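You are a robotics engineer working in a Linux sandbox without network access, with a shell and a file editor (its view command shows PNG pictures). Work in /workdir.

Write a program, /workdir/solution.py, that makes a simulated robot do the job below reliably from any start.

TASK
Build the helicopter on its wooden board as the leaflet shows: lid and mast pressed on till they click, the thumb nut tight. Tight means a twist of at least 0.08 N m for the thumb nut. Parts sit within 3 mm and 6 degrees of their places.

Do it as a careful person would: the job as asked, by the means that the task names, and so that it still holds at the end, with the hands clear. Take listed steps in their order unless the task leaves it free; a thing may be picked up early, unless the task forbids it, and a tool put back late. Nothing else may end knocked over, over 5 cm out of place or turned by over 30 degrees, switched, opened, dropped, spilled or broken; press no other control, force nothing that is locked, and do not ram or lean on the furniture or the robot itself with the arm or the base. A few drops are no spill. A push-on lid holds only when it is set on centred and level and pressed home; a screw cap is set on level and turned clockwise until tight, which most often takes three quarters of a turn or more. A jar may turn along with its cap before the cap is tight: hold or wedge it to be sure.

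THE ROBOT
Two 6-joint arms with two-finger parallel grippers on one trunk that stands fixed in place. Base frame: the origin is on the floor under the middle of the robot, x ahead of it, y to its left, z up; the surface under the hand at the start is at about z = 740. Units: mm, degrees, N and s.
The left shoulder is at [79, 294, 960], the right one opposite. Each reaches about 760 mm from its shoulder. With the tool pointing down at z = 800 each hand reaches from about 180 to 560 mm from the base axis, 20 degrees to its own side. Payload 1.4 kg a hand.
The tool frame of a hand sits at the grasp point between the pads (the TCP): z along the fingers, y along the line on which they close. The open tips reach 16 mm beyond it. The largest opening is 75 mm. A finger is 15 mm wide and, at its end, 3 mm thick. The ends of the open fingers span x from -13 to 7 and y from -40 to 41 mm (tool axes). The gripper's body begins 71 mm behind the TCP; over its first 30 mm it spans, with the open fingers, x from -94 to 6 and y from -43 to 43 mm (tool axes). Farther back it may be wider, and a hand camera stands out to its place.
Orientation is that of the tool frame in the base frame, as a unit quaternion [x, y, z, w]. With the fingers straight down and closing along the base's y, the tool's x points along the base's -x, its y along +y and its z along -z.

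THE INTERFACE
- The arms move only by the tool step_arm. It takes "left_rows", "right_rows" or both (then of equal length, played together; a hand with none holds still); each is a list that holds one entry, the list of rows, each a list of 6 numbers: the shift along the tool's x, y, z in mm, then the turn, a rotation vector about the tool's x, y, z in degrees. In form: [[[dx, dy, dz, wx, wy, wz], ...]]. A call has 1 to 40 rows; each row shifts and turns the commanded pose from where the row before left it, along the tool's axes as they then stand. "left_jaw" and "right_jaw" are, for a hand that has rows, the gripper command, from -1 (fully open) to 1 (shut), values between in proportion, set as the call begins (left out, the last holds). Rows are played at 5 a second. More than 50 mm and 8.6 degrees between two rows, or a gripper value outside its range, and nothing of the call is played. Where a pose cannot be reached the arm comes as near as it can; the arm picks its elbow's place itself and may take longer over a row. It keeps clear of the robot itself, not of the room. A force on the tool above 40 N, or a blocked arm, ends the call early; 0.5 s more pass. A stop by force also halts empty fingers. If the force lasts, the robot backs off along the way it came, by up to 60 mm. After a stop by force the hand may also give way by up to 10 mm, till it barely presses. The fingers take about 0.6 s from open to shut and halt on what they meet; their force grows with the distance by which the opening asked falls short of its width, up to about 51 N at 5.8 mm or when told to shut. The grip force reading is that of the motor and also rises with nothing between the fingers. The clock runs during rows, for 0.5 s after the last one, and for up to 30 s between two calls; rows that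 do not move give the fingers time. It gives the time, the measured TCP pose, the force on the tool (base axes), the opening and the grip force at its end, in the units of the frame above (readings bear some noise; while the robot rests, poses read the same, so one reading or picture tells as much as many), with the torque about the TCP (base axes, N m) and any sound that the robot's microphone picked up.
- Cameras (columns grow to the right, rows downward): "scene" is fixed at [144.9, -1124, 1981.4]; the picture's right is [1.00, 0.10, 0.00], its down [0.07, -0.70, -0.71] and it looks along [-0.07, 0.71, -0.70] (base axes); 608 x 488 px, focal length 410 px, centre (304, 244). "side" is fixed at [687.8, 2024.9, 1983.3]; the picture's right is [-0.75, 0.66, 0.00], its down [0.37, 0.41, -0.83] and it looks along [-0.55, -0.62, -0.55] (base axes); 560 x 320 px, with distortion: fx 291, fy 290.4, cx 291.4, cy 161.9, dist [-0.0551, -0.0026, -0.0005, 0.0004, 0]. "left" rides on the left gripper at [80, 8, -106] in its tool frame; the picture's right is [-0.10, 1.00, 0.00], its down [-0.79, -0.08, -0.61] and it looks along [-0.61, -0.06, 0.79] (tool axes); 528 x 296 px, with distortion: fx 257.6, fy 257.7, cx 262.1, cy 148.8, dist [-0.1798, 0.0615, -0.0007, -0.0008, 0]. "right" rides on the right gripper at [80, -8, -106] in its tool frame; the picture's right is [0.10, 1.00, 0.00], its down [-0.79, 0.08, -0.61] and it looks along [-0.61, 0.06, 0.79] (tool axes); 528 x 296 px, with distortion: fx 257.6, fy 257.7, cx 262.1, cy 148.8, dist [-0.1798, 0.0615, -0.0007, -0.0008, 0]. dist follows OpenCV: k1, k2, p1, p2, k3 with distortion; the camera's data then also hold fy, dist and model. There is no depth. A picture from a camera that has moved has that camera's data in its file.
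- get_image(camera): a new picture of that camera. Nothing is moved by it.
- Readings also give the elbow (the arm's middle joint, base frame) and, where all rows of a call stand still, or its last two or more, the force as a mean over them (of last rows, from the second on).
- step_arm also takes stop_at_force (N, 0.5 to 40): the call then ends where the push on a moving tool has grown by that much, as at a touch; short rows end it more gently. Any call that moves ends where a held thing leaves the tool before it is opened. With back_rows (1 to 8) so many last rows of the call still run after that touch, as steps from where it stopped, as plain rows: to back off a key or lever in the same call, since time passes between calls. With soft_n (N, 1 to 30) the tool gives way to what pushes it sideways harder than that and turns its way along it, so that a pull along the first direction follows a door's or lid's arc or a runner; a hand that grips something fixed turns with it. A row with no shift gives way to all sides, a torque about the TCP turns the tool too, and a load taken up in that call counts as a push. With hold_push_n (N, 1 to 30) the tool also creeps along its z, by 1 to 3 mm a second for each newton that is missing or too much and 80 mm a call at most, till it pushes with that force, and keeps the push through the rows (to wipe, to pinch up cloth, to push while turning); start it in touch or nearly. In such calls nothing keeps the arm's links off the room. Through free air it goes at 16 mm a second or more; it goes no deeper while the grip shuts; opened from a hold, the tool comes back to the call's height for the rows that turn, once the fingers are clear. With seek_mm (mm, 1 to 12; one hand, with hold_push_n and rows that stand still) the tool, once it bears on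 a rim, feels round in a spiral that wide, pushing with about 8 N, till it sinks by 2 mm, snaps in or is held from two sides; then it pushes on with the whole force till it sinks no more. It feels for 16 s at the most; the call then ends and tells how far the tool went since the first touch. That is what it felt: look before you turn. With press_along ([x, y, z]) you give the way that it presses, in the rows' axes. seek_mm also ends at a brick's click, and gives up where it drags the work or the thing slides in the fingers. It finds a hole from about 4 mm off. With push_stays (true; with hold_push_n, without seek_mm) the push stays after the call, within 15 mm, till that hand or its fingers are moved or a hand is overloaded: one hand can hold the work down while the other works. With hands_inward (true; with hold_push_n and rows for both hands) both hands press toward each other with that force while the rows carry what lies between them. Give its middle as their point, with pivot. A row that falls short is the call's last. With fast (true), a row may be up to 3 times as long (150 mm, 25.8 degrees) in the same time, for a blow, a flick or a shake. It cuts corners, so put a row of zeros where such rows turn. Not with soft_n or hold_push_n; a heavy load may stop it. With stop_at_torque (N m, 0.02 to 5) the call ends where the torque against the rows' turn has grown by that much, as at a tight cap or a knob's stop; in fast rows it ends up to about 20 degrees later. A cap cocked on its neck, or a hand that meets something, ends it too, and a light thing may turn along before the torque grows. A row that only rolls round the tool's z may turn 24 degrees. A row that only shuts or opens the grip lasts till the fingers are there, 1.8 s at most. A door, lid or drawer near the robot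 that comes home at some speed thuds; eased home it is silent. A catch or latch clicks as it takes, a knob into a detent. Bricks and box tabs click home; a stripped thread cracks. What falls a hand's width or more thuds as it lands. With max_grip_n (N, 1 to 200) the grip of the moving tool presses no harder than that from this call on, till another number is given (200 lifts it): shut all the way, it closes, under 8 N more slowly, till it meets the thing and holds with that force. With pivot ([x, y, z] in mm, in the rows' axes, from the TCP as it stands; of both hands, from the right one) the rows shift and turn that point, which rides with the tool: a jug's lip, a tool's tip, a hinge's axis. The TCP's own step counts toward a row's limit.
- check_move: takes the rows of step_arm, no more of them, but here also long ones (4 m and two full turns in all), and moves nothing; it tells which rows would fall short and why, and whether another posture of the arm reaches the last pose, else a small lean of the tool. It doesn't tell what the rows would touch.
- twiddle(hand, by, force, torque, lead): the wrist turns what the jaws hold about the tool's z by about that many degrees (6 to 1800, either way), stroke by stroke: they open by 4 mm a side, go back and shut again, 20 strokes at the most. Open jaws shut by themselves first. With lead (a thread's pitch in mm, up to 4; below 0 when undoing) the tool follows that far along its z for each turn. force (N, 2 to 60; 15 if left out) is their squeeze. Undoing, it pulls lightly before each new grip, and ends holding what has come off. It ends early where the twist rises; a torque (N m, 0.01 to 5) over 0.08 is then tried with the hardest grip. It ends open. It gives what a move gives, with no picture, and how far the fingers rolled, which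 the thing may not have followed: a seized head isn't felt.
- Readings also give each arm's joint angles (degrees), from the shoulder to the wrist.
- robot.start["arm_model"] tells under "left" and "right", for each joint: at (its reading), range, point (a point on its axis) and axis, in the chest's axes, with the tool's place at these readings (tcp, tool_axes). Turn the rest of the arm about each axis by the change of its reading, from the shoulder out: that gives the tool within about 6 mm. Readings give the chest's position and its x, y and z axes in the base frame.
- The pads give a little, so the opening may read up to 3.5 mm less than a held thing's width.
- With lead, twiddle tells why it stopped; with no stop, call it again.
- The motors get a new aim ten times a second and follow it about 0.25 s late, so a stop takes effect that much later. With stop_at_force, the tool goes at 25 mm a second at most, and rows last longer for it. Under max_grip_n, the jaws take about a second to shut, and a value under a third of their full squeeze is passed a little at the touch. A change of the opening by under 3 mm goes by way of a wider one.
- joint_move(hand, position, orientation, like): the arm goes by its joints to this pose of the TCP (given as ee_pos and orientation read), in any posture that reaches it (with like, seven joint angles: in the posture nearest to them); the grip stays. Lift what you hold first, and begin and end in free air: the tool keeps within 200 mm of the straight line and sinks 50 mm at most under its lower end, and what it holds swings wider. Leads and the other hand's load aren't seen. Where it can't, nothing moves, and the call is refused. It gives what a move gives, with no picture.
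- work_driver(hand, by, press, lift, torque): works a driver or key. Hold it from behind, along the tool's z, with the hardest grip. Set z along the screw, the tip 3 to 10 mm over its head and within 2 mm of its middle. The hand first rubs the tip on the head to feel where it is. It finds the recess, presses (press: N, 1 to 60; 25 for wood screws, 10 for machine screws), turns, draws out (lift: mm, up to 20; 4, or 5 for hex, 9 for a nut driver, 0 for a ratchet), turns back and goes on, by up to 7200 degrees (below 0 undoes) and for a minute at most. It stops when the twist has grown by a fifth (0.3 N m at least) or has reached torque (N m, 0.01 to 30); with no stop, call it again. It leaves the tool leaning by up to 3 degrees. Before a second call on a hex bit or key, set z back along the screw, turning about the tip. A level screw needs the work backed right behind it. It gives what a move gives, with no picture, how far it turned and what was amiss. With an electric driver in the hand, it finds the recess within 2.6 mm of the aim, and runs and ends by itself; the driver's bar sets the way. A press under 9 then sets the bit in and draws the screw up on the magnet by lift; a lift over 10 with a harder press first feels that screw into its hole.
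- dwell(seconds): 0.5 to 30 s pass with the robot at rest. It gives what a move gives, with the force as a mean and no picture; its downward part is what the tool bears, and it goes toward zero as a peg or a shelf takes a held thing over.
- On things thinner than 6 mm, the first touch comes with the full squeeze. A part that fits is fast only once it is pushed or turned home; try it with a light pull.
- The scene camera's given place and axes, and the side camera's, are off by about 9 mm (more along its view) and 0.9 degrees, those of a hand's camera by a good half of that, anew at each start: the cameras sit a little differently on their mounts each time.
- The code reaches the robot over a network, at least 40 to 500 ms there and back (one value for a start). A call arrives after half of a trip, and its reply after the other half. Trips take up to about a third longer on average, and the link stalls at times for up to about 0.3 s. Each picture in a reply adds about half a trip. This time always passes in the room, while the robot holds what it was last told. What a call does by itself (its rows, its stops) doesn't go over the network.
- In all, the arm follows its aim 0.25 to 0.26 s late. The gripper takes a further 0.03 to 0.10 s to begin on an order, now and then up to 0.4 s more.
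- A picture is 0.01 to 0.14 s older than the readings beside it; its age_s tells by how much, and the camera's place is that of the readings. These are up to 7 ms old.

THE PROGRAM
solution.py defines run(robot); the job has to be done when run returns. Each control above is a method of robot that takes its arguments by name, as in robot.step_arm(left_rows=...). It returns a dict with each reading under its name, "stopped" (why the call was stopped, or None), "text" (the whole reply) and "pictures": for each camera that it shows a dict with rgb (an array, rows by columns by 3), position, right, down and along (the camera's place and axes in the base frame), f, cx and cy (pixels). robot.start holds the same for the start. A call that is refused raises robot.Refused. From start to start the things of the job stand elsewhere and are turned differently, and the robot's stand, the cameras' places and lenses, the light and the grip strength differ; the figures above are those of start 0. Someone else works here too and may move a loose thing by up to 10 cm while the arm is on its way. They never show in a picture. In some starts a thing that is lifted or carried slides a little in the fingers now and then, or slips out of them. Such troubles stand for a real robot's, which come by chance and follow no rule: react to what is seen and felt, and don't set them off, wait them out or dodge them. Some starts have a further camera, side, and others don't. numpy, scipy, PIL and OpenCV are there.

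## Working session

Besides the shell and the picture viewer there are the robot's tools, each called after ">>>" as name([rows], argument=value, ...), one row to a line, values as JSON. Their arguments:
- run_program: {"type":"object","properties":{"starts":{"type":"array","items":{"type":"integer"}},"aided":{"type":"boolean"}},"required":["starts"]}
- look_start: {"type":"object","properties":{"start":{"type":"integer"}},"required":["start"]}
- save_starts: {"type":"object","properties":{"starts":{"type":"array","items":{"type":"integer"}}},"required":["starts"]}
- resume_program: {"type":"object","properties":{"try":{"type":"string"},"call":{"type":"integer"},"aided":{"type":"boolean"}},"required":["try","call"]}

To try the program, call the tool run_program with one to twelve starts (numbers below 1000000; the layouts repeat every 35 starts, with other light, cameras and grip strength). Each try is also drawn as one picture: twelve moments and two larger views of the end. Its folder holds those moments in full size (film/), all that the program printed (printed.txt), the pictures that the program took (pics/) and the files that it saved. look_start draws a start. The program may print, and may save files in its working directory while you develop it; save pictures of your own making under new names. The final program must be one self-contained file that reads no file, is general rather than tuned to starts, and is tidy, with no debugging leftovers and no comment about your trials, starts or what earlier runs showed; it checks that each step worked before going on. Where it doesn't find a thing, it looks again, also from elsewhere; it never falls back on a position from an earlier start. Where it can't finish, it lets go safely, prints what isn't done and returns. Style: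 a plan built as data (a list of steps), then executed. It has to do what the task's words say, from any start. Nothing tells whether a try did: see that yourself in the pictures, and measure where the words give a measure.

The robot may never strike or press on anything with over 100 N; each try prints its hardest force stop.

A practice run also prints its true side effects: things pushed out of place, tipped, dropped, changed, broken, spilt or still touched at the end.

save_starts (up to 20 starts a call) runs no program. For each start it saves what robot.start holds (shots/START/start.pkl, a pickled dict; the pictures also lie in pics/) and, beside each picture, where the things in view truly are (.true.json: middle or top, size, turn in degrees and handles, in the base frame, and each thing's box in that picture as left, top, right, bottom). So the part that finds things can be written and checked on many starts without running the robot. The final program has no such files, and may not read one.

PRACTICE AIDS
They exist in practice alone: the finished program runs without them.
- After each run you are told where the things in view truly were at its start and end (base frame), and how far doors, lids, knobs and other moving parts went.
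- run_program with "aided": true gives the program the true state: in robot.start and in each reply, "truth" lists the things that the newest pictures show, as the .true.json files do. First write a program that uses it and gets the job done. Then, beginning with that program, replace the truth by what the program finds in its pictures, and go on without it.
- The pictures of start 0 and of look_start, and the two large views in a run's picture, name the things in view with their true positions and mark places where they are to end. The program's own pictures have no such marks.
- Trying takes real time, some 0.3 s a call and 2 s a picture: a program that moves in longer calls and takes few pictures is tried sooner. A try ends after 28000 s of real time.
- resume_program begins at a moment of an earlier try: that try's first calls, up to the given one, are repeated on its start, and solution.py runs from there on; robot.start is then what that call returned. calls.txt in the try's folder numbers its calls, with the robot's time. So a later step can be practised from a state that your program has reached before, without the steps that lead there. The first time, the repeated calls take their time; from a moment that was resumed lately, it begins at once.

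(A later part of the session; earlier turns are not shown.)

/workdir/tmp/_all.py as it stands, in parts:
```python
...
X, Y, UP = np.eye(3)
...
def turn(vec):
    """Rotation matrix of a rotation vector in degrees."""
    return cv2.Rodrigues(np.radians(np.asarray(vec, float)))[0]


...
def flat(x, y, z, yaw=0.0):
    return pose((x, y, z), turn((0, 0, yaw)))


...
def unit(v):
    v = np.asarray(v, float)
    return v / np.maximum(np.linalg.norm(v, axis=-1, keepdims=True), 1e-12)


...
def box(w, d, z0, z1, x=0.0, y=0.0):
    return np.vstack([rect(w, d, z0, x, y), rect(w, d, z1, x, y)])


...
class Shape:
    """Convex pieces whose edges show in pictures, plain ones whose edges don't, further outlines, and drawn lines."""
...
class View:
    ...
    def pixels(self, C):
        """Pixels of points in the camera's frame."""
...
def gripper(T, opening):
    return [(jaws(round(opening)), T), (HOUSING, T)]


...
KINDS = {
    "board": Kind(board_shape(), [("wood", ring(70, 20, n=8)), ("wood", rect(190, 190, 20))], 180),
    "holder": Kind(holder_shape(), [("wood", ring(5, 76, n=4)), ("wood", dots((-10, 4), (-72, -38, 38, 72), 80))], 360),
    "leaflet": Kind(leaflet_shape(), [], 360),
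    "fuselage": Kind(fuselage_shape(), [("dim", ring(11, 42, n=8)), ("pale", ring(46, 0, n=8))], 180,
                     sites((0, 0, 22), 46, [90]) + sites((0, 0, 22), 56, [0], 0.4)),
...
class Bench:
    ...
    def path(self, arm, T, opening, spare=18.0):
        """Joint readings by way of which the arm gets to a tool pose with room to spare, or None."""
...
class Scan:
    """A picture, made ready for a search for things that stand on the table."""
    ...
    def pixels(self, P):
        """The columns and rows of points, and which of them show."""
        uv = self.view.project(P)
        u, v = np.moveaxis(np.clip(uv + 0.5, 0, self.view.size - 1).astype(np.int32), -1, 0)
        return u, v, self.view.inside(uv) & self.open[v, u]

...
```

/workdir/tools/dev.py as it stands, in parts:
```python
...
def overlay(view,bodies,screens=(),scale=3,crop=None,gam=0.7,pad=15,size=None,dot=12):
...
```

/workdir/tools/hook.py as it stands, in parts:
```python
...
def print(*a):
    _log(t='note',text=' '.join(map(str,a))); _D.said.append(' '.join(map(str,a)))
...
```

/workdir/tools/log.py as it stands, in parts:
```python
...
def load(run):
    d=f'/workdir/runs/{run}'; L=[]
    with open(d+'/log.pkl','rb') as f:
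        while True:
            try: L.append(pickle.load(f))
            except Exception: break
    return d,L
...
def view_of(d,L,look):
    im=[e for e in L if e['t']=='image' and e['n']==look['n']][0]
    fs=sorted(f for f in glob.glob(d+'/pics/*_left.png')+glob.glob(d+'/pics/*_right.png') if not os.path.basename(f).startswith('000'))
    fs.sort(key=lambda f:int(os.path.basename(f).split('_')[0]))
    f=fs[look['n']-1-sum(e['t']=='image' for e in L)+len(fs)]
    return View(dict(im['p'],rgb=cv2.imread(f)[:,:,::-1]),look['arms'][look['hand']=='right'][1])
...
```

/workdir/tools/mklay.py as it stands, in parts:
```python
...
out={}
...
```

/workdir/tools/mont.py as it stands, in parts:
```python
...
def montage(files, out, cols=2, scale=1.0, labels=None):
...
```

```bash
cd /workdir; cat src/k_skills.py
```

```text
# ---------------------------------------------------------------- handling parts


def check_grip(arm):
    """Makes sure that the jaws still hold their load."""
    if not -4.5 < arm.opening - arm.hold.width < 2.5:
        thing, arm.load = arm.load, None
        thing.ride(thing.room)
        thing.known = False
        raise Trouble(f"the {thing.name} is not in the jaws, which stand at {arm.opening:.1f} mm")


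def look_at_load(bench, arm, *watchers, roll=1.2):
    """Finds how the load sits in the jaws; it may have slid."""
    thing = arm.load
    check_grip(arm)
    pad = inv(thing.local) @ pose(PAD)
    spindle = pad[:3, 3], pad[:3, :3] @ arm.hold.spindle
    thing.loosen((0.3, 0.05, 0.3, 0.2, 0.5, 0.2), pad)
    thing.unroll(roll * (thing.kind.period > 0), *spindle)
    found = [bench.look(eye, thing)[0] for eye in (arm, *watchers)]
    if False in found:
        thing.loosen((3, 0.2, 3, 2, 8, 2), pad)
        thing.unroll(10 * (thing.kind.period > 0), *spindle)
        found = [bench.fit(eye, thing) for eye in (arm, *watchers)]
    return True in found


def take(bench, hold, thing):
    """Takes a thing from where it rests, or from the other hand."""
    arm, giver, planned, on_peg = hold.arm, bench.holding(thing), thing.T, thing.parent is bench.holder
    bench.travel(arm, backed(thing.T @ hold.grasp, APPROACH), hold.width + PICK_SLACK)
    for distance in (18, 6):
        if giver:
            look_at_load(bench, giver)
        found, = bench.look(arm, thing)
        if found is False or norm(thing.T[:3, 3] - planned[:3, 3]) > 25:
            arm.glide(backed(arm.tool.T, 30 * (distance < 18)))
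            thing.known = giver is not None
            raise Trouble(f"the {thing.name} is not where it was")
        arm.glide(backed(thing.T @ hold.grasp, distance))
    arm.settle(thing.T @ hold.grasp)
    arm.jaws(0)
    if not -4.5 < arm.opening - hold.width < 2.5:
        width = arm.opening
        arm.jaws(hold.width + PICK_SLACK)
        arm.glide(backed(arm.tool.T, APPROACH))
        thing.known = giver is not None
        raise Trouble(f"the jaws missed the {thing.name} and stood at {width:.1f} mm")
    pad = hold.grasp @ pose(PAD)
    thing.ride(arm.tool)
    thing.loosen((0.7, 1.5, 0.7, 1.5, 1.5, 1.5), pad)
    thing.pin(arm.tool, inv(hold.grasp), (3, 0.25, 3, 1, 4, 1), pad)
    arm.load, arm.hold = thing, hold
    if giver:
        let_go(giver, PICK_SLACK)
    elif on_peg:
        draw_off(bench, arm)
    else:
        arm.glide(raised(arm.tool.T, thing.lift), 5)
    look_at_load(bench, arm, roll=5)


def draw_off(bench, arm):
    """Draws a leg off its peg. If the holder comes along, it is set down again and let go."""
    leg, holder, start = arm.load, bench.holder, arm.tool.T
    on_holder = inv(holder.T) @ leg.T
    arm.wiggle(start, 20)
    for _ in range(2):
        holder.loosen((0.7, 0.7, 0, 0, 0, 0.5))
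        if bench.look(arm, holder)[0] is not False and arm.tool.T[2, 3] - start[2, 3] > 14:
            arm.glide(raised(start, leg.lift), 5)
            return
        arm.wiggle(raised(start, 20), 0.1, 4)
    arm.glide(start, 3, learn=0)
    let_go(arm, PICK_SLACK)
    leg.put(holder, on_holder, (0.4, 0.4, 0.3, 0.5, 0.5, 1.5))
    holder.loosen((5, 5, 0, 0, 0, 4))
    bench.look(arm, holder)
    raise Trouble("the leg did not come off its peg")


def let_go(arm, slack):
    """Opens the jaws and draws them back."""
    thing, arm.load = arm.load, None
    if thing.parent is arm.tool:
        thing.ride(thing.room)
    arm.jaws(arm.hold.width + slack)
    arm.glide(backed(arm.tool.T, APPROACH), 6)


def set_down(bench, arm, T):
    """Stands the load on the table."""
    thing = arm.load
    bench.travel(arm, raised(T, 25) @ inv(thing.local))
    look_at_load(bench, arm)
    arm.glide(raised(T, 6) @ inv(thing.local))
    arm.glide(raised(T, -1.5) @ inv(thing.local), 3, learn=0)
    x, y, _ = thing.T[:3, 3]
    yaw = yaw_of(thing.T)
    let_go(arm, PICK_SLACK)
    thing.lies_at(flat(x, y, TABLE, yaw), 2.5, 4)
    bench.look(arm, thing)


class Fitting:
    """The putting of an arm's load into its place."""

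    def __init__(self, bench, hold, step, base):
        self.bench, self.arm, self.thing, self.drop = bench, hold.arm, hold.arm.load, hold.drop
        self.step, self.base = step, base
        self.watchers, self.aside = [], np.zeros(3)
        self.thing.rename(flat(0, 0, 0, -hold.spin))

    def tool_at(self, height):
        return shifted(self.base.T @ self.step.at, self.aside + height * self.base.T[:3, 2]) @ inv(self.thing.local)

    def miss(self):
        """How far the part is from its place: shift and turn in the place's axes, taken at its socket."""
        socket = pose(self.thing.kind.socket * UP)
        miss = gap(shifted(self.base.T @ self.step.at, self.aside) @ socket, self.thing.T @ socket)
        return miss * np.r_[np.ones(5), self.thing.kind.period > 0]

    def go(self, height, stride=3.0, **options):
        self.arm.glide(self.tool_at(height), stride, **options)

    def look(self):
        look_at_load(self.bench, self.arm, *self.watchers)

    def approach(self):
        """Brings the part over its place, and the other hand's camera to the side of it."""
        bench, arm, depth = self.bench, self.arm, self.step.depth
        bench.travel(arm, self.tool_at(depth + HOVER))
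        self.look()
        watcher, joint = bench.other(arm), apply(self.base.T @ self.step.at, (0, 0, depth + self.thing.kind.socket))
        sweep = [body for T in (self.tool_at(depth), self.tool_at(self.drop), backed(self.tool_at(self.drop), APPROACH))
                 for body in gripper(T, WIDEST) + arm.links(arm.tool.readings_for(T))]
        if not watcher.load and bench.watch(watcher, joint, [self.base, self.thing], joint - arm.camera.T[:3, 3], sweep):
            self.watchers = [watcher]
            bench.look(watcher, self.base, self.thing)

    def align(self):
        """Centres the part just above its first touch. The last steps all lead down, which keeps the joints' play on one side."""
        depth = self.step.depth
        for above in (13, 8, 4.5):
            self.go(depth + above, 4)
            if above < 10:
                self.look()
        for tolerance in (0.7, 0.8, 1.0, 1.2, 1.5):
            self.go(depth + 2)
            if norm(self.miss()[:2]) < tolerance:
                break
            self.go(depth + 9, 8, learn=0)
            self.go(depth + 5, learn=0.3)

    def lower(self, end):
        """Lowers the part in short steps, to the end height or until it is held up. Tells the height it got to."""
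        arm, height, free = self.arm, self.step.depth + 2, self.arm.force[2]
        while height > end:
            entering = height > self.step.depth - 7
            heights = np.linspace(height, max(end, height - (2 if entering else 9)), 2 if entering else 4)[1:]
            arm.play([arm.tool.readings_for(self.tool_at(h)) for h in heights], learn=0)
            height = heights[-1]
            lag = self.miss()[2] - height
            if lag > 4.5 or (lag > 2 and arm.force[2] - free > 4.5):
                break
        return self.miss()[2]

    def bear_down(self, force):
        arm = self.arm
        seat = arm.tool.readings_for(self.tool_at(max(self.miss()[2] - 1, 0)))
        arm.play([seat + arm.bearing(apply(arm.tool.T, PAD), -force * UP)], learn=0)

    def press(self, force):
        """Pushes the part straight down, the harder bit by bit, until it clicks."""
        for push in np.arange(4, force + 1, 4.0):
            if "snap" not in self.arm.heard:
                self.bear_down(push)
        self.bear_down(0)
        self.arm.tool.read(self.arm.q, 2.0)
        return "snap" in self.arm.heard

    def enter(self):
        """Gets the part into its guide and down to where it is let go. Where it is held up, it is tried a little aside."""
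        self.arm.heard, depth, end = "", self.step.depth, self.drop or -2
        for aside in ((0, 0), (0, 0), (1.1, 0), (-0.55, 1), (-0.55, -1)):
            self.aside = np.r_[aside, 0.0]
            self.align()
            height = self.lower(end)
            while end + 5 < height < depth - 4:
                self.arm.wiggle(self.tool_at(height - 2), max(end + 2 - height, -12))
                before, height = height, self.miss()[2]
                if height > before - 3:
                    break
            if height < min(depth - 3.5, max(end + 5, self.step.drop + 4)):
                self.look()
                if norm(self.miss()[:2]) < 4 and self.miss()[2] < depth - 2:
                    self.aside = np.zeros(3)
                    return
            print(f"The {self.thing.name} was held up {height:.1f} mm above its place.")
            if height < depth - 2:
                self.arm.wiggle(self.tool_at(height), depth + 3 - height)
            self.go(depth + 17, 5)
            self.arm.tool.read(self.arm.q, 2.0)
        self.go(self.step.depth + HOVER)
        raise Trouble(f"the {self.thing.name} does not go in")

    def confirm(self):
        """Looks whether the part, let go, sits in its place."""
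        bench, thing, step = self.bench, self.thing, self.step
        thing.put(self.base, step.at, (0.7, 0.7, 3 + self.drop / 2, 1.5, 1.5, 3 if thing.kind.period else 0))
        found = [bench.look(eye, thing)[0] for eye in (self.arm, *self.watchers)]
        miss = self.miss()
        if True not in found or norm(miss[:3]) > 2.6 or norm(miss[3:5]) > 4:
            raise Trouble(f"the {thing.name} does not sit in its place")
        thing.pin(self.base, step.at, (0.6, 0.6, 0.4, 0.5, 0.5, 10))
        thing.built = True

    def run(self):
        self.approach()
        self.enter()
        if self.step.finish == "click" and not self.press(32):
            print(f"The {self.thing.name} has not clicked.")
        let_go(self.arm, RELEASE_SLACK)
        self.confirm()


def pass_on(bench, thing, hold, place, takeover):
    """Brings a thing to a place where it can be grasped anew."""
    thing.relays += 1
    if thing.kind.stands:
        set_down(bench, hold.arm, place)
    else:
        bench.travel(hold.arm, place @ inv(thing.local))
        take(bench, takeover, thing)


def choose(bench, step, goal):
    """The part for a step: the one in hand, or else the nearest."""
    spare = [t for t in bench.things if t.name == step.part and not t.built]
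    thing = min(spare, key=lambda t: (not bench.holding(t), not t.known, norm(t.T[:3, 3] - goal[:3, 3])))
    if not thing.known:
        find_again(bench, thing)
    return thing


def build(bench, step):
    """Makes one move toward a step's end: takes the part, passes it on, or fits it. Tells whether the step is done."""
    base = next(t for t in bench.things if t.name == step.base)
    goal = base.T @ step.at
    thing = choose(bench, step, goal)
    hold, place, takeover = next_move(bench, thing, step, goal)
    try:
        if hold.arm.load is not thing:
            aim = thing.T @ hold.grasp
            take(bench, hold, thing)
        elif place is None:
            aim = goal @ flat(0, 0, 0, hold.spin) @ hold.grasp
            Fitting(bench, hold, step, base).run()
        if place is not None:
            aim = place @ hold.grasp
            pass_on(bench, thing, hold, place, takeover)
    except Trouble:
        hold.arm.failures.append(aim)
        raise
    return thing.built


def lay_out(bench, step):
    """Moves a part that the rotors would later put out of reach. Tells whether none such is left."""
    poses, coming = {"board": bench.board.T}, []
    for earlier in [*itertools.takewhile(lambda other: other is not step, ASSEMBLY), step]:
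        poses[earlier.part] = poses[earlier.base] @ earlier.at
        coming.append((KINDS[earlier.part].shape, poses[earlier.part]))
    for thing in sorted((t for t in bench.things if t.name == step.part), key=lambda t: not bench.holding(t)):
        if not thing.known:
            find_again(bench, thing)
        hold, place, takeover = next_move(bench, thing, step, poses[step.part], coming[:-1])
        if place is not None:
            if hold.arm.load is not thing:
                take(bench, hold, thing)
            pass_on(bench, thing, hold, place, takeover)
            return False
    return True
```

```bash
cd /workdir; cat tools/hook.py tools/fake.py tmp/nutexp.py tools/log.py tools/trace.py
```

```text
# ================= development hook =================
import pickle, os, time
_NAMES={'fuselage':'fuselage','flight cell':'cell','landing leg':'leg','red rotor':'red rotor','blue rotor':'blue rotor','mast spacer':'spacer','solar panel':'panel','fuselage lid':'lid','rotor mast':'mast','thumb nut':'nut','leg holder':'holder','build board':'board'}
class _D: said=[]; done=[]; calls=0; pics=0; truth=[]; f=None; bench=None; clock=0; start=None
def _log(**k):
    pickle.dump(dict(k,call=_D.calls,clock=_D.clock),_D.f); _D.f.flush()
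class _Robot:
    def __init__(s,r,start): s.r=r; s.start=start; s.Refused=r.Refused
    def __getattr__(s,n):
        def call(**k):
            if _D.calls-_D.calls0>CAP: raise SystemExit('cap')
            out=getattr(s.r,n)(**k); _D.calls+=1
            if 'truth' in out: _D.truth=out['truth']
            _D.clock=out.get('clock',_D.clock)
            if n=='get_image': _D.pics+=1; _log(t='image',n=_D.pics,hand=k['camera'],truth=out.get('truth'),p={a:b for a,b in out['pictures'][k['camera']].items() if a!='rgb'})
            else: _log(t='call',name=n,k=k,r={a:b for a,b in out.items() if a not in('pictures','truth')},aims={a.hand:a.command for a in _D.bench.arms} if _D.bench else None)
            return out
        return call
def _snap(b): return dict(things=[(t.name,t.T,t.known,t.built) for t in b.things],arms=[(a.tool.T,a.camera.T,a.opening,a.q,a.tool.errors.copy()) for a in b.arms])
_Fit=Fit
class Fit(_Fit):
    def __init__(s,view,shape,expected,doubt,*a,**k):
        _Fit.__init__(s,view,shape,expected,doubt,*a,**k); s.expected=expected; s.sigma=np.sqrt(np.abs(np.diag(doubt))); _D.fit=s
_fit=Bench.fit
def _fit2(b,arm,thing,*a,**k):
    out=_fit(b,arm,thing,*a,**k); f=_D.fit
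    if f.seen: _log(t='fit',hand=arm.hand,i=b.things.index(thing),name=thing.name,ok=out,match=f.match,seen=f.seen,surprise=getattr(f,'surprise',0),step=gap(f.expected,f.T),sigma=f.sigma,rel=inv(arm.view.T)@f.T,n=arm.shot)
    return out
Bench.fit=_fit2
_picture=Arm.picture
def _picture2(a):
    v=_picture(a); a.shot=_D.pics; return v
Arm.picture=_picture2
_study=Bench.study
def _study2(b,arm,*w):
    out=_study(b,arm,*w); _log(t='look',hand=arm.hand,n=arm.shot,wanted=[b.things.index(t) for t in w],out=out,**_snap(b)); return out
Bench.study=_study2
def _true(t):
    n=_NAMES.get(t['name']); T=flat(*t['centre'][:2],TABLE,t['yaw'])
    return n,T@{'leg':flat(-43.5,0,0),'board':flat(0,0,0,90),'holder':flat(0,-3.7,0,-90)}.get(n,np.eye(4))
def _discover(b,arm):
    for t in _D.truth:
        n,T=_true(t)
        if n and n!='leg' and not any(x.name==n and x.known and norm(x.T[:3,3]-T[:3,3])<19 for x in b.things):
            x=next((x for x in b.things if x.name==n and not x.known),None)
            if x:
                x.lies_at(T,*((.3,.3) if n=='board' else (2,2)))
                if n=='holder': hang_legs(b)
def _find_again(b,thing):
    _discover(b,None)
    if not thing.known: raise Trouble('lost '+thing.name)
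if 'discover' not in globals() or TRUTH: discover=_discover; find_again=_find_again
def _save(b,k):
    fr=b.room.frames
    pickle.dump(dict(P=b.room.P,frames=[(fr.index(f.parent) if f.parent is not b.room else -1,f.local,{n:getattr(f,n) for n in('errors','q','known','built') if hasattr(f,n)}) for f in fr],
        arms=[((a.command,a.lead),a.opening,b.things.index(a.load) if a.load else None,a.hold and tuple(a.hold._replace(arm=None))) for a in b.arms],foot=b.spread,calls=_D.calls,step=k,clock=_D.clock,
        start={n:v for n,v in _D.start.items() if n!='truth'},extra={n:v for n,v in vars(b).items() if n.startswith('memo')}),open(f'state{k}.pkl','wb'))
def _restore(b,s):
    fr=b.room.frames; b.room.P=s['P']; b.spread=s['foot']; vars(b).update(s['extra'])
    for f,(p,local,d) in zip(fr,s['frames']): f.parent=fr[p] if p>=0 else b.room; f.local=local; vars(f).update(d)
    for a,(aim,o,l,w) in zip(b.arms,s['arms']): (a.command,a.lead),a.opening,a.load,a.hold=aim,o,None if l is None else b.things[l],None if l is None else Hold(*w)._replace(arm=a)
_next_move=next_move
def next_move(b,thing,*a):
    t=time.process_time(); hold,place,after=_next_move(b,thing,*a)
    _log(t='note',text=f"plan {thing.name} {hold.arm.hand} cost {hold.cost:.1f} drop {hold.drop} tilt {180-tilt_of(thing.T@hold.grasp):.0f} pad {apply(hold.grasp,PAD).round()} relay {None if place is None else place[:3,3].round()} cpu {time.process_time()-t:.0f}")
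    return hold,place,after
_print=print
def print(*a):
    _log(t='note',text=' '.join(map(str,a))); _D.said.append(' '.join(map(str,a)))
_miss=Fitting.miss
def _miss2(s):
    m=_miss(s)
    if getattr(s,'_last',None)!=(_D.calls): _log(t='miss',m=m); s._last=_D.calls
    return m
Fitting.miss=_miss2
_carry_out=carry_out; _survey=survey; _run=run
def carry_out(b,action,step):
    k=[i for i,x in enumerate(ASSEMBLY) if x is step][0]
    if action is lay_out: return bool(RESUME) or _carry_out(b,action,step)
    if k<_D.first: return True
    _save(b,k)
    if k>=LAST: return False
    ok=_carry_out(b,action,step); print(k,step.part,'ok' if ok else 'FAILED',f't={_D.clock:.0f} pics={_D.pics} cpu={time.process_time():.0f}'); _D.done.append(k if ok else -k)
    return ok
def survey(b):
    _D.bench=b
    if _D.state: _restore(b,_D.state)
    else: _survey(b)
def run(robot):
    _D.f=open('log.pkl','wb'); _D.state=pickle.load(open(RESUME,'rb')) if RESUME else None
    _D.first=_D.state['step'] if RESUME else 0; _D.calls0=_D.calls=_D.state['calls'] if RESUME else 0
    _D.start=_D.state['start'] if RESUME else robot.start; _D.truth=robot.start.get('truth',[])
    try: _run(_Robot(robot,_D.start))
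    except SystemExit: print('CAP reached')
    _print(f"last step {_D.done[-1:]} calls {_D.calls} pics {_D.pics} t {_D.clock:.0f} cpu {time.process_time():.0f} troubles {sum('Trouble' in s for s in _D.said)} held {sum('held up' in s for s in _D.said)} | {_D.said[-1]}")
"""Kinematic dry run of the planner on the saved layouts."""
import sys; sys.path.insert(0,'/workdir/tools')
import dev
from dev import *
LAY=pickle.load(open('/workdir/tmp/lay.pkl','rb'))
class Fake:
    def __init__(s,st):
        s.start=st; s.T={h:reading(st,h) for h in('left','right')}; s.w={h:75. for h in s.T}; s.calls=0; s.rows=0; s.pics=0; s.hold={}
    def step_arm(s,**k):
        s.calls+=1; r={'stopped':None,'heard':'snap'}
        for h in s.T:
            for row in k.get(h+'_rows',[[]])[0]:
                assert norm(row[:3])<=50 and norm(row[3:])<=8.6,row
                s.T[h]=s.T[h]@step_of(np.array(row)); s.rows+=1
            if h+'_jaw' in k: s.w[h]=max((1-k[h+'_jaw'])*37.5,s.hold.get(h,0) if k[h+'_jaw']>0.99 else 0)
            r.update({h+'_ee_pos':s.T[h][:3,3],h+'_orientation':Rotation.from_matrix(s.T[h][:3,:3]).as_quat(),h+'_gripper_width':s.w[h],h+'_ft_force':[0,0,0]})
        return r
def look(self,arm,*w): arm.robot.pics+=1; return [True]*len(w)
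dev.Bench.look=look
_take=dev.take
def take(bench,hold,thing):
    hold.arm.robot.hold[hold.arm.hand]=hold.width; _take(bench,hold,thing)
dev.take=take
_nm=dev.next_move
def nm(bench,thing,step,goal,coming=()):
    t=time.time(); hold,place,after=_nm(bench,thing,step,goal,coming)
    if coming and place is None: return hold,place,after
    held=bench.holding(thing) is hold.arm
    tilt=180-tilt_of(thing.T@hold.grasp) if not bench.holding(thing) else 180-tilt_of(goal@hold.grasp)
    if not held or place is not None:
        print(f"{hold.arm.hand[0].upper()}{hold.cost:.1f}t{tilt:.0f}"+(f"d{hold.drop}" if hold.drop else '')+(f"@{apply(hold.grasp,PAD)[2]:.0f}" if thing.name=='leg' or 'rotor' in thing.name else '')+('>relay' if place is not None else '')+(f"[{time.time()-t:.0f}s]" if time.time()-t>5 else ''),end=' ',flush=True)
    return hold,place,after
dev.next_move=nm
_path=dev.Bench.path
def why(b,arm,T,opening):
    q=arm.tool.readings_for(T); load=[(arm.load.shape,T@arm.load.local)] if arm.load else []
    mine=dict(zip(['jaws','hous','upper','fore','wrist','load'],gripper(T,opening)+arm.links(q)+load))
    obs=dict(zip([t.name+str(i) for i,t in enumerate(b.resting())]+['leaflet'],b.fixtures())); obs.update(zip(['ojaws','ohous','oupper','ofore','owrist','oload'],b.other(arm).bodies())); obs['trunk']=(TRUNK,np.eye(4))
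    return [f'{i}-{j} {c:.0f}' for i,x in mine.items() for j,y in obs.items() if (j!='trunk' or i not in('upper','fore')) and (c:=clearance([x],[y]))<10],f'margin {arm.chain.margin(q):.0f}'
def path(b,arm,T,opening,spare=18.):
    p=_path(b,arm,T,opening,spare)
    if p is None and spare<18: print('\n   nopath',arm.hand,arm.tool.T[:3,3].round(),why(b,arm,arm.tool.T,opening),'->',T[:3,3].round(),why(b,arm,T,opening))
    return p
dev.Bench.path=path
def setup(s):
    r=Fake(start(s)); b=Bench(r)
    for n,T in LAY[s]:
        t=next(t for t in b.things if t.name==n and not t.known); t.lies_at(T,1,1)
    b.note_spread()
    for a in b.arms: b.park(a)
    return r,b
if __name__=='__main__':
  for s in map(int,sys.argv[1:]):
    t0=time.time(); r,b=setup(s); print(f'\n#{s} board',b.board.T[:2,3],end=' ')
    for action,step in PLAN:
        print('|',step.part[:4] if action is build else '',end=' ')
        try:
            for k in range(5):
                if action(b,step): break
            else: raise Trouble('loop')
        except Trouble as e:
            print('FAIL',e,end=' ')
            if action is not build: continue
            spare=[t for t in b.things if t.name==step.part and not t.built]; t=next((t for t in spare if b.holding(t)),spare[0])
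            for a in b.arms:
                a.load=None; q=a.tool.readings_for(a.home); a.command=r.T[a.hand]=a.chain.forward(q); a.tool.read(q)
            t.put(next(x for x in b.things if x.name==step.base),step.at,np.zeros(6)+.1); t.built=t.known=True
    print(f'calls {r.calls} rows {r.rows} pics {r.pics} cpu {time.time()-t0:.0f}')
def _nut_truth():
    for t in _D.truth:
        if t['name']=='thumb nut': return [round(v,1) for v in t['centre']],t['yaw']
def _sweep(arm,T,c,obst,w):
    out=[]
    for s in (-1,1):
        a=0
        while abs(a)<70:
            P=pose(c)@flat(0,0,0,a+5*s)@pose(-c)@T
            if not arm.chain.margin(arm.tool.roughly_for(P))>8 or arm.room_at(P,w,obst,reach=3)<2: break
            a+=5*s
        out.append(a)
    return out
_frun=Fitting.run
def _frun2(s):
    if s.step.finish!='screw': return _frun(s)
    s.approach(); s.align(); h=s.lower(-2); s.look(); print('nut rests',h,s.miss().round(1),_nut_truth())
    arm=s.arm; b=s.bench; nut=s.thing
    T0=arm.tool.T; c=nut.T[:3,3].copy()
    lo,hi=_sweep(arm,T0,c,b.fixtures(nut)+b.other(arm).bodies(),38); print('range',lo,hi,'tilt',180-tilt_of(T0))
    P=lambda a,dz: arm.tool.readings_for(pose(c+dz*UP)@flat(0,0,0,a)@pose(-c)@T0)
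    at=0; dz=0; total=0
    for k in range(14):
        arm.play([P(a,dz-1.5) for a in np.linspace(at,lo,int((at-lo)/5)+2)[1:]],learn=0); total+=at-lo
        w=arm.opening; off=apply(arm.tool.T,nut.local[:3,3])-c if nut.parent is arm.tool else apply(arm.tool.T,loc)-c
        if k==0: loc=nut.local[:3,3].copy(); nut.ride(s.base); arm.load=None
        arm.jaws(38)
        nut.loosen((.3,.3,1,.3,.3,0)); f=b.look(s.watchers[0] if s.watchers else arm,nut)
        print('stroke',k,total,'w',w,'off',off.round(1),'miss',s.miss().round(1),f,_nut_truth(),repr(arm.heard))
        dz=nut.T[2,3]-c[2]
        arm.play([P(a,dz) for a in np.linspace(lo,hi,int((hi-lo)/7)+2)[1:]],learn=.6); at=hi
        arm.play([P(hi,dz)],learn=.6)
        arm.jaws(0,8 if k<11 else 20)
    arm.jaws(38); arm.glide(backed(arm.tool.T,45)); b.look(arm,nut); print(_nut_truth()); nut.built=True
Fitting.run=_frun2
import sys; sys.path.insert(0,'/workdir/tools')
from dev import *
def load(run):
    d=f'/workdir/runs/{run}'; L=[]
    with open(d+'/log.pkl','rb') as f:
        while True:
            try: L.append(pickle.load(f))
            except Exception: break
    return d,L
def fm(v,p=1): return ' '.join(f'{x:.{p}f}' for x in v)
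def view_of(d,L,look):
    im=[e for e in L if e['t']=='image' and e['n']==look['n']][0]
    fs=sorted(f for f in glob.glob(d+'/pics/*_left.png')+glob.glob(d+'/pics/*_right.png') if not os.path.basename(f).startswith('000'))
    fs.sort(key=lambda f:int(os.path.basename(f).split('_')[0]))
    f=fs[look['n']-1-sum(e['t']=='image' for e in L)+len(fs)]
    return View(dict(im['p'],rgb=cv2.imread(f)[:,:,::-1]),look['arms'][look['hand']=='right'][1])
def draw(d,L,look,crop=None,size=(528,296),only=None,gam=0.7,dot=10):
    v=view_of(d,L,look); k=int(look['hand']=='right'); a=look['arms']
    order=look['wanted'][::-1]+[i for i in range(len(look['things'])) if i not in look['wanted']]
    if only: order=only
    B=[(KINDS[look['things'][i][0]].shape,look['things'][i][1]) for i in order if look['things'][i][2]]
    scr=[(*g,1.5) for g in gripper(a[k][0],a[k][2])[:1]+gripper(a[1-k][0],a[1-k][2])]
    return overlay(v,B,scr,crop=crop,size=size,gam=gam,dot=dot,pad=25)
def show(run,calls,crop=None,cols=3,size=(528,296),out='/workdir/tmp/m.png',**k):
    d,L=load(run); looks=[e for e in L if e['t']=='look' and e['call'] in calls]
    montage([draw(d,L,e,crop,size,**k) for e in looks],out,cols,1,[f"{e['call']} {e['hand']}" for e in looks])
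if __name__=='__main__':
    d,L=load(sys.argv[1]); a,b=int(sys.argv[2]),int(sys.argv[3]); what=sys.argv[4] if len(sys.argv)>4 else 'cfmn'
    ch={h:Chain(pickle.load(open(glob.glob(d+'/state*.pkl')[0],'rb'))['start'],h) for h in('left','right')}
    wanted={(e['n'],i) for e in L if e['t']=='look' for i in e['wanted']}
    for e in L:
        if not a<=e['call']<=b: continue
        if e['t']=='call' and 'c' in what and e['name']=='step_arm':
            h='left' if 'left_rows' in e['k'] else 'right'; r=e['r']; T=reading(r,h)
            print(e['call'],h[0],len(e['k'][h+'_rows'][0]),'p',fm(T[:3,3]),'lag',fm(T[:3,3]-e['aims'][h][:3,3]),f"{norm(gap(T,e['aims'][h])[3:]):.1f}d",'F',fm(r[h+'_ft_force'],0),'w',r[h+'_gripper_width'],r['stopped'] or '',r.get('heard',''),*[l[:120] for l in r['text'].splitlines() if 'reach' in l])
        if e['t']=='fit' and ('F' in what or 'f' in what and ((e['n'],e['i']) in wanted or e['ok'] is False)):
            print(f"{e['call']}   {e['hand'][0]} {e['name']}{e['i']} {e['ok']} m{e['match']:.2f} n{e['seen']} s{e['surprise']:.0f} step",fm(e['step']),'sig',fm(e['sigma']))
        if e['t']=='miss' and 'm' in what: print('      miss',fm(e['m']))
        if e['t']=='note' and 'n' in what: print(e['call'],'##',e['text'])
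import sys; sys.path.insert(0,'/workdir/tools')
from log import *
d,L=load(sys.argv[1]); a,b=int(sys.argv[2]),int(sys.argv[3]); last=None; out=[]
for e in L:
    if not a<=e['call']<=b: continue
    if e['t']=='call' and e['name']=='step_arm':
        h='left' if 'left_rows' in e['k'] else 'right'; r=e['r']; last=(reading(r,h)[2,3]-e['aims'][h][2,3],r[h+'_ft_force'][2],r.get('heard',''))
    if e['t']=='miss': m=e['m']; out.append(f"{m[2]:.1f}({m[0]:.1f},{m[1]:.1f})l{last[0]:.0f}F{last[1]:.0f}{last[2]}")
    if e['t']=='note' and ('ok' in e['text'] or 'held' in e['text'] or 'Trouble' in e['text']): print(' '.join(out),'=>',e['call'],e['text'][:30],fm(m[3:]) if out else ''); out=[]
```

```bash
cd /workdir; cat tools/dev.py tools/build.py tools/mklay.py tmp/det.py tmp/leaf.py tmp/drysum.py; ls runs; ls shots | head -50; df -h . | tail -1
```

```text
import sys,glob,pickle,json,os,time
sys.path.insert(0,'/workdir/tools')
_src=''.join(open(f).read() for f in sorted(glob.glob('/workdir/src/*.py')))
_f=f'/workdir/tmp/_all.py'
open(_f,'w').write(_src)
exec(compile(_src,_f,'exec'))
from mont import montage
from lay import things
np.set_printoptions(precision=2,suppress=True,linewidth=200)
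def camT(p): return pose(p['position'],Rotation.from_matrix(np.c_[p['right'],p['down'],p['along']]).as_matrix())
def rd(r,h): return pose(r[h+'_ee_pos'],Rotation.from_quat(r[h+'_orientation']).as_matrix())
def start(s): return pickle.load(open(f'/workdir/shots/{s}/start.pkl','rb'))
def overlay(view,bodies,screens=(),scale=3,crop=None,gam=0.7,pad=15,size=None,dot=12):
    E=[Edges(view,s,T,[(a,b,-.15) for a,b in bodies if b is not T]+list(screens),most=700) for s,T in bodies]
    im=(255*(view.rgb[:,:,::-1]/255)**gam).astype(np.uint8)
    x0=y0=0
    if crop is True:
        uv=np.vstack([e.uv for e in E[:1]])
        if len(uv)==0: uv=np.array([[0,0],[500,290]])
        lo=np.maximum(uv.min(0)-pad,0).astype(int); hi=np.minimum(uv.max(0)+pad,view.size).astype(int); crop=(*lo,*hi)
    if crop: x0,y0,x1,y1=crop; im=im[y0:y1,x0:x1]
    if size: scale=min(size[0]/im.shape[1],size[1]/im.shape[0])
    im=cv2.resize(im,None,fx=scale,fy=scale,interpolation=cv2.INTER_CUBIC)
    cols=[(0,0,255),(0,255,0),(255,0,255),(255,255,0),(0,255,255),(255,0,0)]
    for k,e in enumerate(E):
        for u,v in (e.uv-(x0,y0)+0.5)*scale-0.5: cv2.circle(im,(int(u*16),int(v*16)),dot,cols[k%6],-1,cv2.LINE_AA,4)
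    return im
"""build.py            -> clean solution.py
   build.py dev [LAST=n] [RESUME=path] [TRUTH=1] [extra.py]"""
import sys,glob
src=''.join(open(f).read() for f in sorted(glob.glob('/workdir/src/*.py'))).rstrip()+'\n'
if sys.argv[1:]:
    o=dict(LAST='99',RESUME='',TRUTH='0',CAP='900'); o.update(a.split('=') for a in sys.argv[2:] if '=' in a)
    src+=f"\n\nLAST={o['LAST']}; RESUME={o['RESUME']!r}; TRUTH={o['TRUTH']}; CAP={o['CAP']}\n"+open('/workdir/tools/hook.py').read()
    for f in sys.argv[2:]:
        if f.endswith('.py'): src+='\n\n'+open(f).read()
open('/workdir/solution.py','w').write(src)
compile(src,'solution.py','exec'); print(len(src.splitlines()),'lines')
import sys; sys.path.insert(0,'/workdir/tools')
from dev import *
NAMES={'fuselage':'fuselage','flight cell':'cell','landing leg':'leg','red rotor':'red rotor','blue rotor':'blue rotor','mast spacer':'spacer','solar panel':'panel','fuselage lid':'lid','rotor mast':'mast','thumb nut':'nut','leg holder':'holder','build board':'board'}
out={}
for s in range(35):
    L=[]
    for t in things(s):
        n=NAMES[t['name']]; T=flat(*t['centre'][:2],TABLE,t['yaw'])
        if n=='leg': T=T@flat(-43.5,0,0)
        if n=='board': T=T@flat(0,0,0,90)
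        L.append((n,T))
    legs=[T for n,T in L if n=='leg']
    L=[x for x in L if x[0]!='holder']+[('holder',pose(np.mean([T[:3,3] for T in legs],0),legs[0][:3,:3]))]
    if not any(n=='board' for n,T in L):
        p=start(s)['pictures']['scene']; v=View(p,camT(p)); best=[]
        for x in (315,365,415,465,515,565):
            for y in (-220,-170,-120,-70,-20,30,80):
                if clearance([(KINDS['board'].shape,flat(x,y,TABLE-4))],[(KINDS[n].shape,T) for n,T in L])<6: continue
                g=np.array([(x+a,y+b,762) for a in range(-100,101,10) for b in range(-100,101,10)]); uv=v.project(g).round().astype(int)
                c=v.rgb[np.clip(uv[:,1],0,v.size[1]-1),np.clip(uv[:,0],0,v.size[0]-1)]
                wood=((c[:,0]>c[:,2]*1.35)&(c[:,1]>c[:,2]*1.15)).mean()
                f=Fit(v,KINDS['board'].shape,flat(x,y,TABLE),np.diag([14,14,.1,.1,.1,.5])**2)
                best.append((wood+2*f.match,x,y))
        best.sort(reverse=True); print(s,np.round(best[:2],2).tolist(),end=' ')
        L.append(('board',flat(best[0][1],best[0][2],TABLE)))
    if sum(n=='spacer' for n,T in L)<2: L.append(('spacer',flat(300,-560,TABLE)))
    out[s]=L
pickle.dump(out,open('/workdir/tmp/lay.pkl','wb'))
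import sys; sys.path.insert(0,'/workdir/tools')
from log import *
names=sys.argv[2].split(',') if len(sys.argv)>2 else [k for k in KINDS if KINDS[k].marks]
T_=collections.Counter(); G=collections.defaultdict(list); B=collections.defaultdict(list)
for r in sys.argv[1].split(','):
    d,L=load(r); looks=[e for e in L if e['t']=='look'][:14]; last=looks[-1]['things']; best=collections.defaultdict(list)
    for n_,e in enumerate(looks):
        v=view_of(d,L,e); k=int(e['hand']=='right'); a=e['arms']
        rob=[(*g,2) for g in gripper(a[k][0],a[k][2])[:1]+gripper(a[1-k][0],a[1-k][2])]+[(BEAM,np.eye(4),12)]
        t0=time.time(); S0=Scan(v,rob); S1=Scan(v,rob+[(KINDS['board'].shape,last[0][1],3)]); T_['scan']+=(time.time()-t0)/2
        for n in names:
            t0=time.time()
            for m,seen,shown,share,T,f in (S0 if n=='board' else S1).fits(KINDS[n]):
                near=[(i,norm(x[1][:2,3]-f.T[:2,3]),abs(wrap(yaw_of(x[1])-yaw_of(f.T),KINDS[n].period or 1))) for i,x in enumerate(last) if x[0]==n]
                i,dist,ang=min(near,key=lambda x:x[1])
                if shown<.5 or share<.6 or seen<20: continue
                if dist<22 and ang<10: best[n,i].append(round(m,2))
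                else: B[n].append((round(m,2),r[9:],n_,seen,round(shown,1),round(share,1),round(dist),round(ang)))
            T_[n]+=time.time()-t0
    print(r,' '.join(f"{x[0][:4]}:{sorted(set(best[x[0],i]))[::-1][:3]}".replace(' ','').replace('0.','.') for i,x in enumerate(last) if x[0] in names).replace('np.float64',''))
for n in B: print(n,len(B[n]),str(sorted(B[n])[::-1][:3]).replace('np.float64',''))
print({k:round(v) for k,v in T_.items()})
import sys; sys.path.insert(0,'/workdir/tools')
from log import *
ims=[]; ims2=[]; side=[]
places=np.mgrid[500:850:6.,-350:150:8.,740:741].reshape(3,-1).T; yaws=np.arange(-15,15.1,1.5)
for r in ('013_start13','013_start8','013_start2','013_start29','013_start3','013_start16'):
    d,L=load(r); looks=[e for e in L if e['t']=='look'][:14]; tot=0; t0=time.time()
    for e in looks:
        v=view_of(d,L,e); k=int(e['hand']=='right'); a=e['arms']
        S=Scan(v,[(*g,2) for g in gripper(a[k][0],a[k][2])[:1]])
        if e is looks[0] or e is looks[1] or e is looks[3] or e is looks[8] or e is looks[10]:
            tot=tot+np.array([np.where(sh,st,.15).mean(1) for st,sh in (S.edge_strength(KINDS['leaflet'],places,turn((0,0,y)),2) for y in yaws)])
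    i,j=np.unravel_index(tot.argmax(),tot.shape); T=flat(*places[j],yaws[i]); far=np.abs(places-places[j]).max(1)>25
    print(r,places[j],yaws[i],tot.max().round(2),tot[:,far].max().round(2),round(time.time()-t0))
    ims.append(overlay(view_of(d,L,looks[8]),[(KINDS['leaflet'].shape,T)],size=(400,225),dot=12)[::-1,::-1].copy())
    for e in [e for e in L if e['t']=='look']:
        tr=[t for x in L if x['t']=='image' and x['n']==e['n'] for t in x['truth'] if t['name']=='fuselage']
        if not tr: continue
        T=flat(*tr[0]['centre'],tr[0]['yaw']); c=(inv(T)@e['arms'][e['hand']=='right'][1])[:3,3]
        if abs(c[1])>.6*norm(c) and norm(c)<260 and c[2]>0 and sum(x==np.sign(c[1]) for x,_ in side)<3 and (np.sign(c[1]),r) not in side:
            v=view_of(d,L,e); u=v.project(T[None,:3,3])[0].astype(int)
            if not v.inside(u,40) or u[1]>170: continue
            side.append((np.sign(c[1]),r))
            ims2.append(cv2.resize(v.rgb[max(u[1]-45,0):u[1]+45,max(u[0]-80,0):u[0]+80,::-1].astype(np.uint8)[::-1,::-1],(400,225),interpolation=cv2.INTER_CUBIC))
montage(ims+ims2,'/workdir/tmp/m.png',3,1,['']*6+[str(x) for x,_ in side])
import re
t=open('/workdir/tmp/dry_a.txt').read()+open('/workdir/tmp/dry_b.txt').read()
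for blk in sorted(t.split('\n#')[1:],key=lambda b:int(b.split()[0])):
    parts=blk.split('|'); out=[]
    for k,p in enumerate(parts[1:]):
        costs=[float(x) for x in re.findall(r'[LR](-?\d+\.\d)t',p)]
        if 'FAIL' in p or 'nopath' in p or (k<4 and p.strip()) or ('relay' in p and 'leg' not in p) or (costs and max(costs)>(22 if 'leg' in p else 6)) or p.count('relay')>2: out.append(f'{k-4}:'+' '.join(p.split())[:230])
    print(parts[0].strip().replace('board ',''),'legrelays',sum(p.count('relay') for p in parts if 'leg' in p),*out,re.findall(r'cpu \d+',blk))
002_start1
004_start0
005_start0
006_start29
006_start3
006_start5
006_start9
007_start5
007_start9
008_start29
008_start9
009_start29
010_start29
011_start29
012_start29
012_start3
013_start13
013_start16
013_start2
013_start29
013_start3
013_start8
014_start8
0
1
10
11
12
13
14
15
16
17
18
19
2
20
21
22
23
24
25
26
27
28
29
3
30
31
32
33
34
4
5
6
7
8
9
/dev/vda        252G  2.4G   79G   3% /
```

View /workdir/start0/pics/000_scene.png

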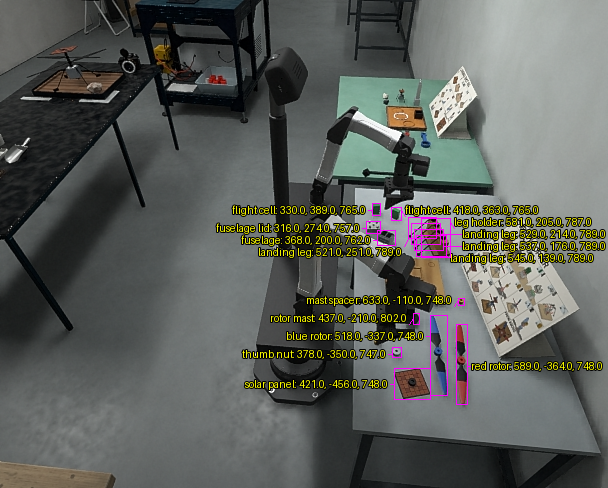

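```bash
cd /workdir; export OMP_NUM_THREADS=1 OPENBLAS_NUM_THREADS=1; cat > tmp/v1.py <<'E'
import sys; sys.path.insert(0,'/workdir/tools')
from log import *
ims=[]
for r in ('013_start8','013_start2','013_start29','013_start16'):
    d,L=load(r); looks=[e for e in L if e['t']=='look'][:14]
    for k in (1,8,10):
        ims.append(view_of(d,L,looks[k]).rgb[::-1,::-1,::-1].astype(np.uint8).copy())
montage(ims,'/workdir/tmp/m.png',3,1,['']*12)
E
python tmp/v1.py
```

```text
(no output)
```

View /workdir/tmp/m.png

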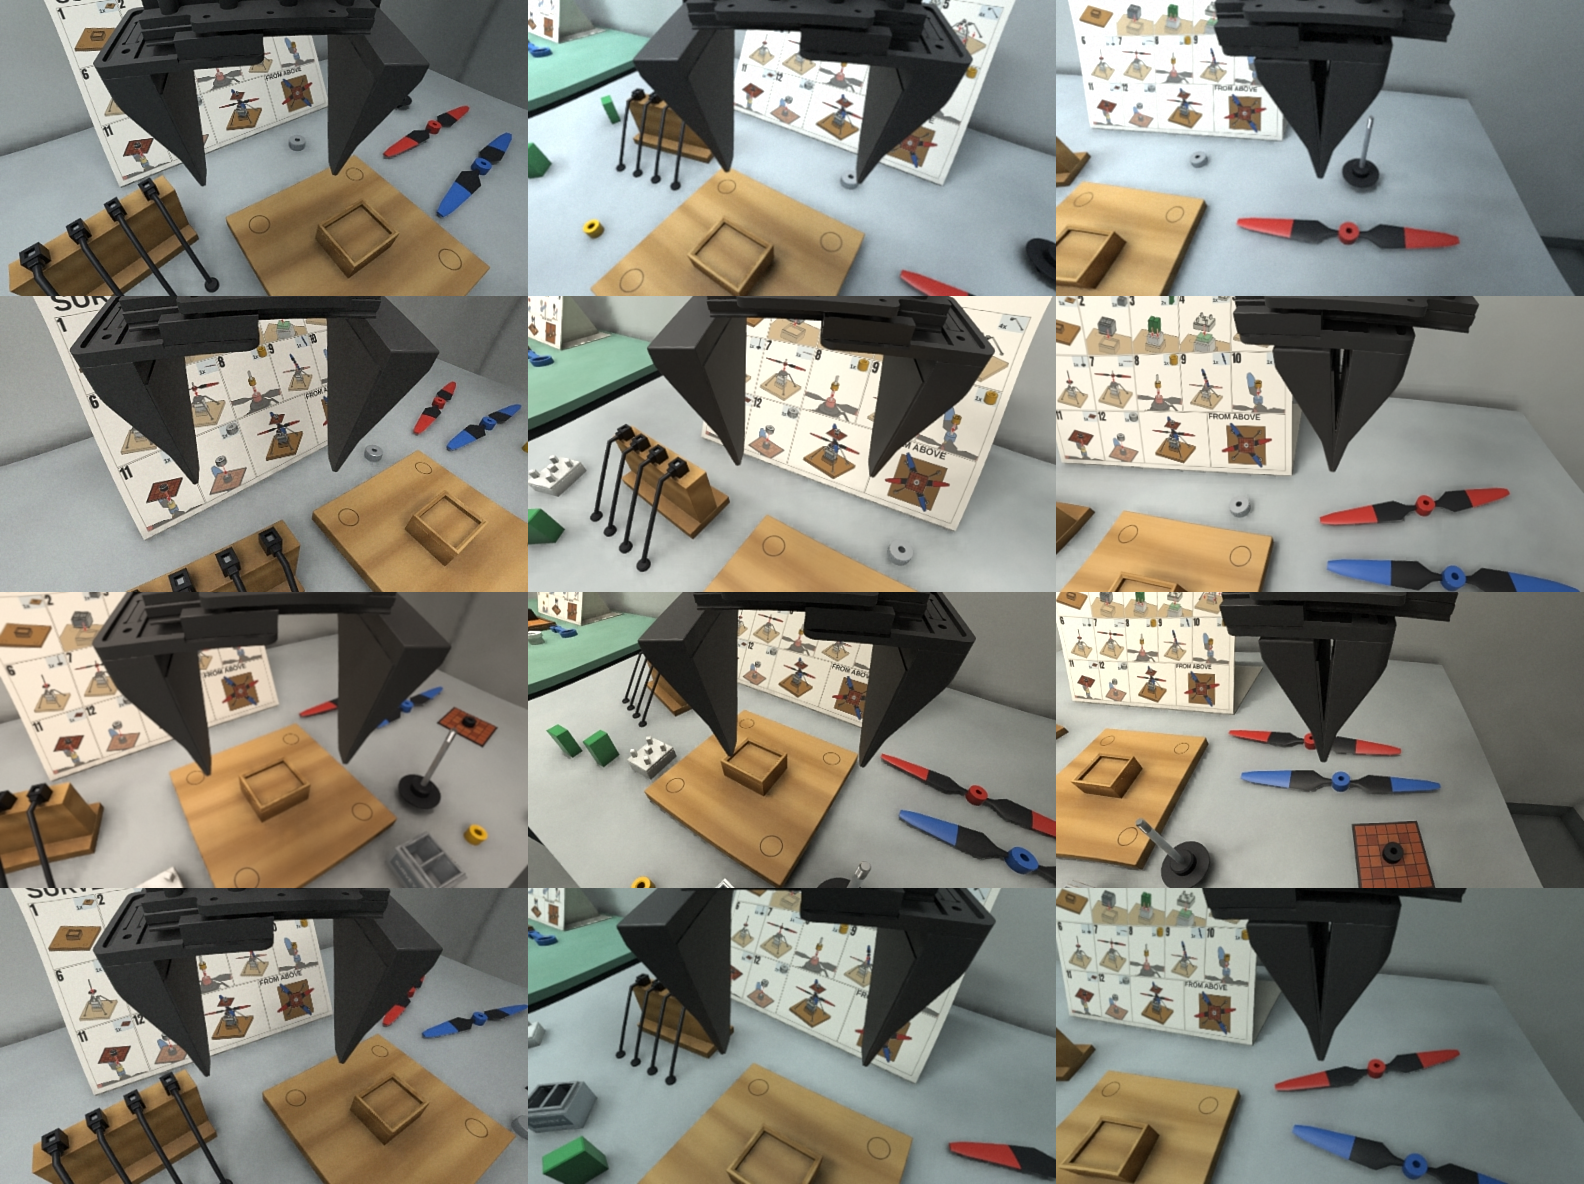

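```bash
cd /workdir; export OMP_NUM_THREADS=1 OPENBLAS_NUM_THREADS=1; cat > tmp/leaf.py <<'E'
import sys; sys.path.insert(0,'/workdir/tools')
from log import *
ims=[]
places=np.mgrid[450:880:7.,-400:300:10.,740:741].reshape(3,-1).T; yaws=np.arange(-14,14.1,2)
up=unit((130,0,267))
def rim(d):
    return np.array([(210-d)*s*Y+h*up for s in(1,-1) for h in range(15,200,30)]+[y*Y+d*up for y in range(-195,196,30)])+2*UP
for r in ('013_start13','013_start8','013_start2','013_start29','013_start3','013_start16'):
    d,L=load(r); looks=[e for e in L if e['t']=='look'][:14]; tot=0; t0=time.time(); out=[]
    for n,e in enumerate(looks):
        if n not in (0,1,3,7,8,10): continue
        v=view_of(d,L,e); k=int(e['hand']=='right'); a=e['arms']
        S=Scan(v,[(*g,2) for g in gripper(a[k][0],a[k][2])[:1]]+[(KINDS[x[0]].shape,x[1],3) for x in e['things'] if x[2]])
        light=cv2.GaussianBlur(np.log(v.rgb.min(2)+20),(0,0),1)
        sc=[]
        for y in yaws:
            (u,w,s1),(u2,w2,s2)=(S.pixels(places[:,None]+rim(d_)@turn((0,0,y)).T) for d_ in (6,-8))
            sc.append((np.clip(light[w,u]-light[w2,u2],-.15,.15)*(s1&s2)).mean(1)/.15)
        tot=tot+np.array(sc)
        i,j=np.unravel_index(tot.argmax(),tot.shape); T=flat(*places[j],yaws[i]); far=(np.abs(places-places[j])/(25,40,1)).max(1)>1
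        out.append(f"{places[j,0]:.0f},{places[j,1]:.0f},{yaws[i]:.0f}:{tot.max():.2f}/{tot[:,far].max():.2f}")
    print(r,*out,round(time.time()-t0))
    sheet=np.array([(0, 210, 2), (0, -210, 2), (130, -210, 269), (130, 210, 269)], float)
    sh=Shape([],[box(1,1,-50,-49)],[(sheet,unit((-2,0,1)))])
    for k in (1,10): ims.append(overlay(view_of(d,L,looks[k]),[(sh,T)],size=(400,225),dot=14)[::-1,::-1].copy())
montage(ims,'/workdir/tmp/m.png',4,1,['']*12)
E
python tmp/leaf.py
```

```text
013_start13 716,210,4:0.23/0.22 709,210,6:0.55/0.54 730,-160,6:0.91/0.90 723,-100,4:1.21/0.91 723,-100,4:1.76/1.24 723,-100,4:2.16/1.52 3
013_start8 660,140,10:0.23/0.22 674,0,4:0.67/0.45 674,0,2:1.34/0.94 674,0,2:1.34/0.93 674,0,2:1.94/1.21 674,0,2:2.59/1.71 3
013_start2 562,70,6:0.35/0.32 569,-20,6:0.82/0.71 569,-20,6:1.40/1.21 569,-20,6:1.67/1.47 569,-20,6:2.28/1.79 569,-20,6:2.75/2.23 3
013_start29 709,120,-6:0.32/0.30 723,110,-2:0.76/0.64 723,110,-2:1.27/0.80 723,110,-2:1.27/0.80 723,110,-2:1.58/1.12 723,110,-2:2.12/1.54 3
013_start3 709,270,12:0.25/0.23 716,-30,8:0.41/0.39 723,-110,6:0.88/0.82 723,-110,6:1.26/0.96 723,-110,6:1.75/1.30 723,-110,4:2.17/1.67 4
013_start16 548,-120,4:0.27/0.24 653,60,-10:0.77/0.51 639,40,-4:1.24/0.88 639,40,-4:1.60/1.20 639,40,-4:2.10/1.54 639,40,-4:2.74/1.98 3
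```

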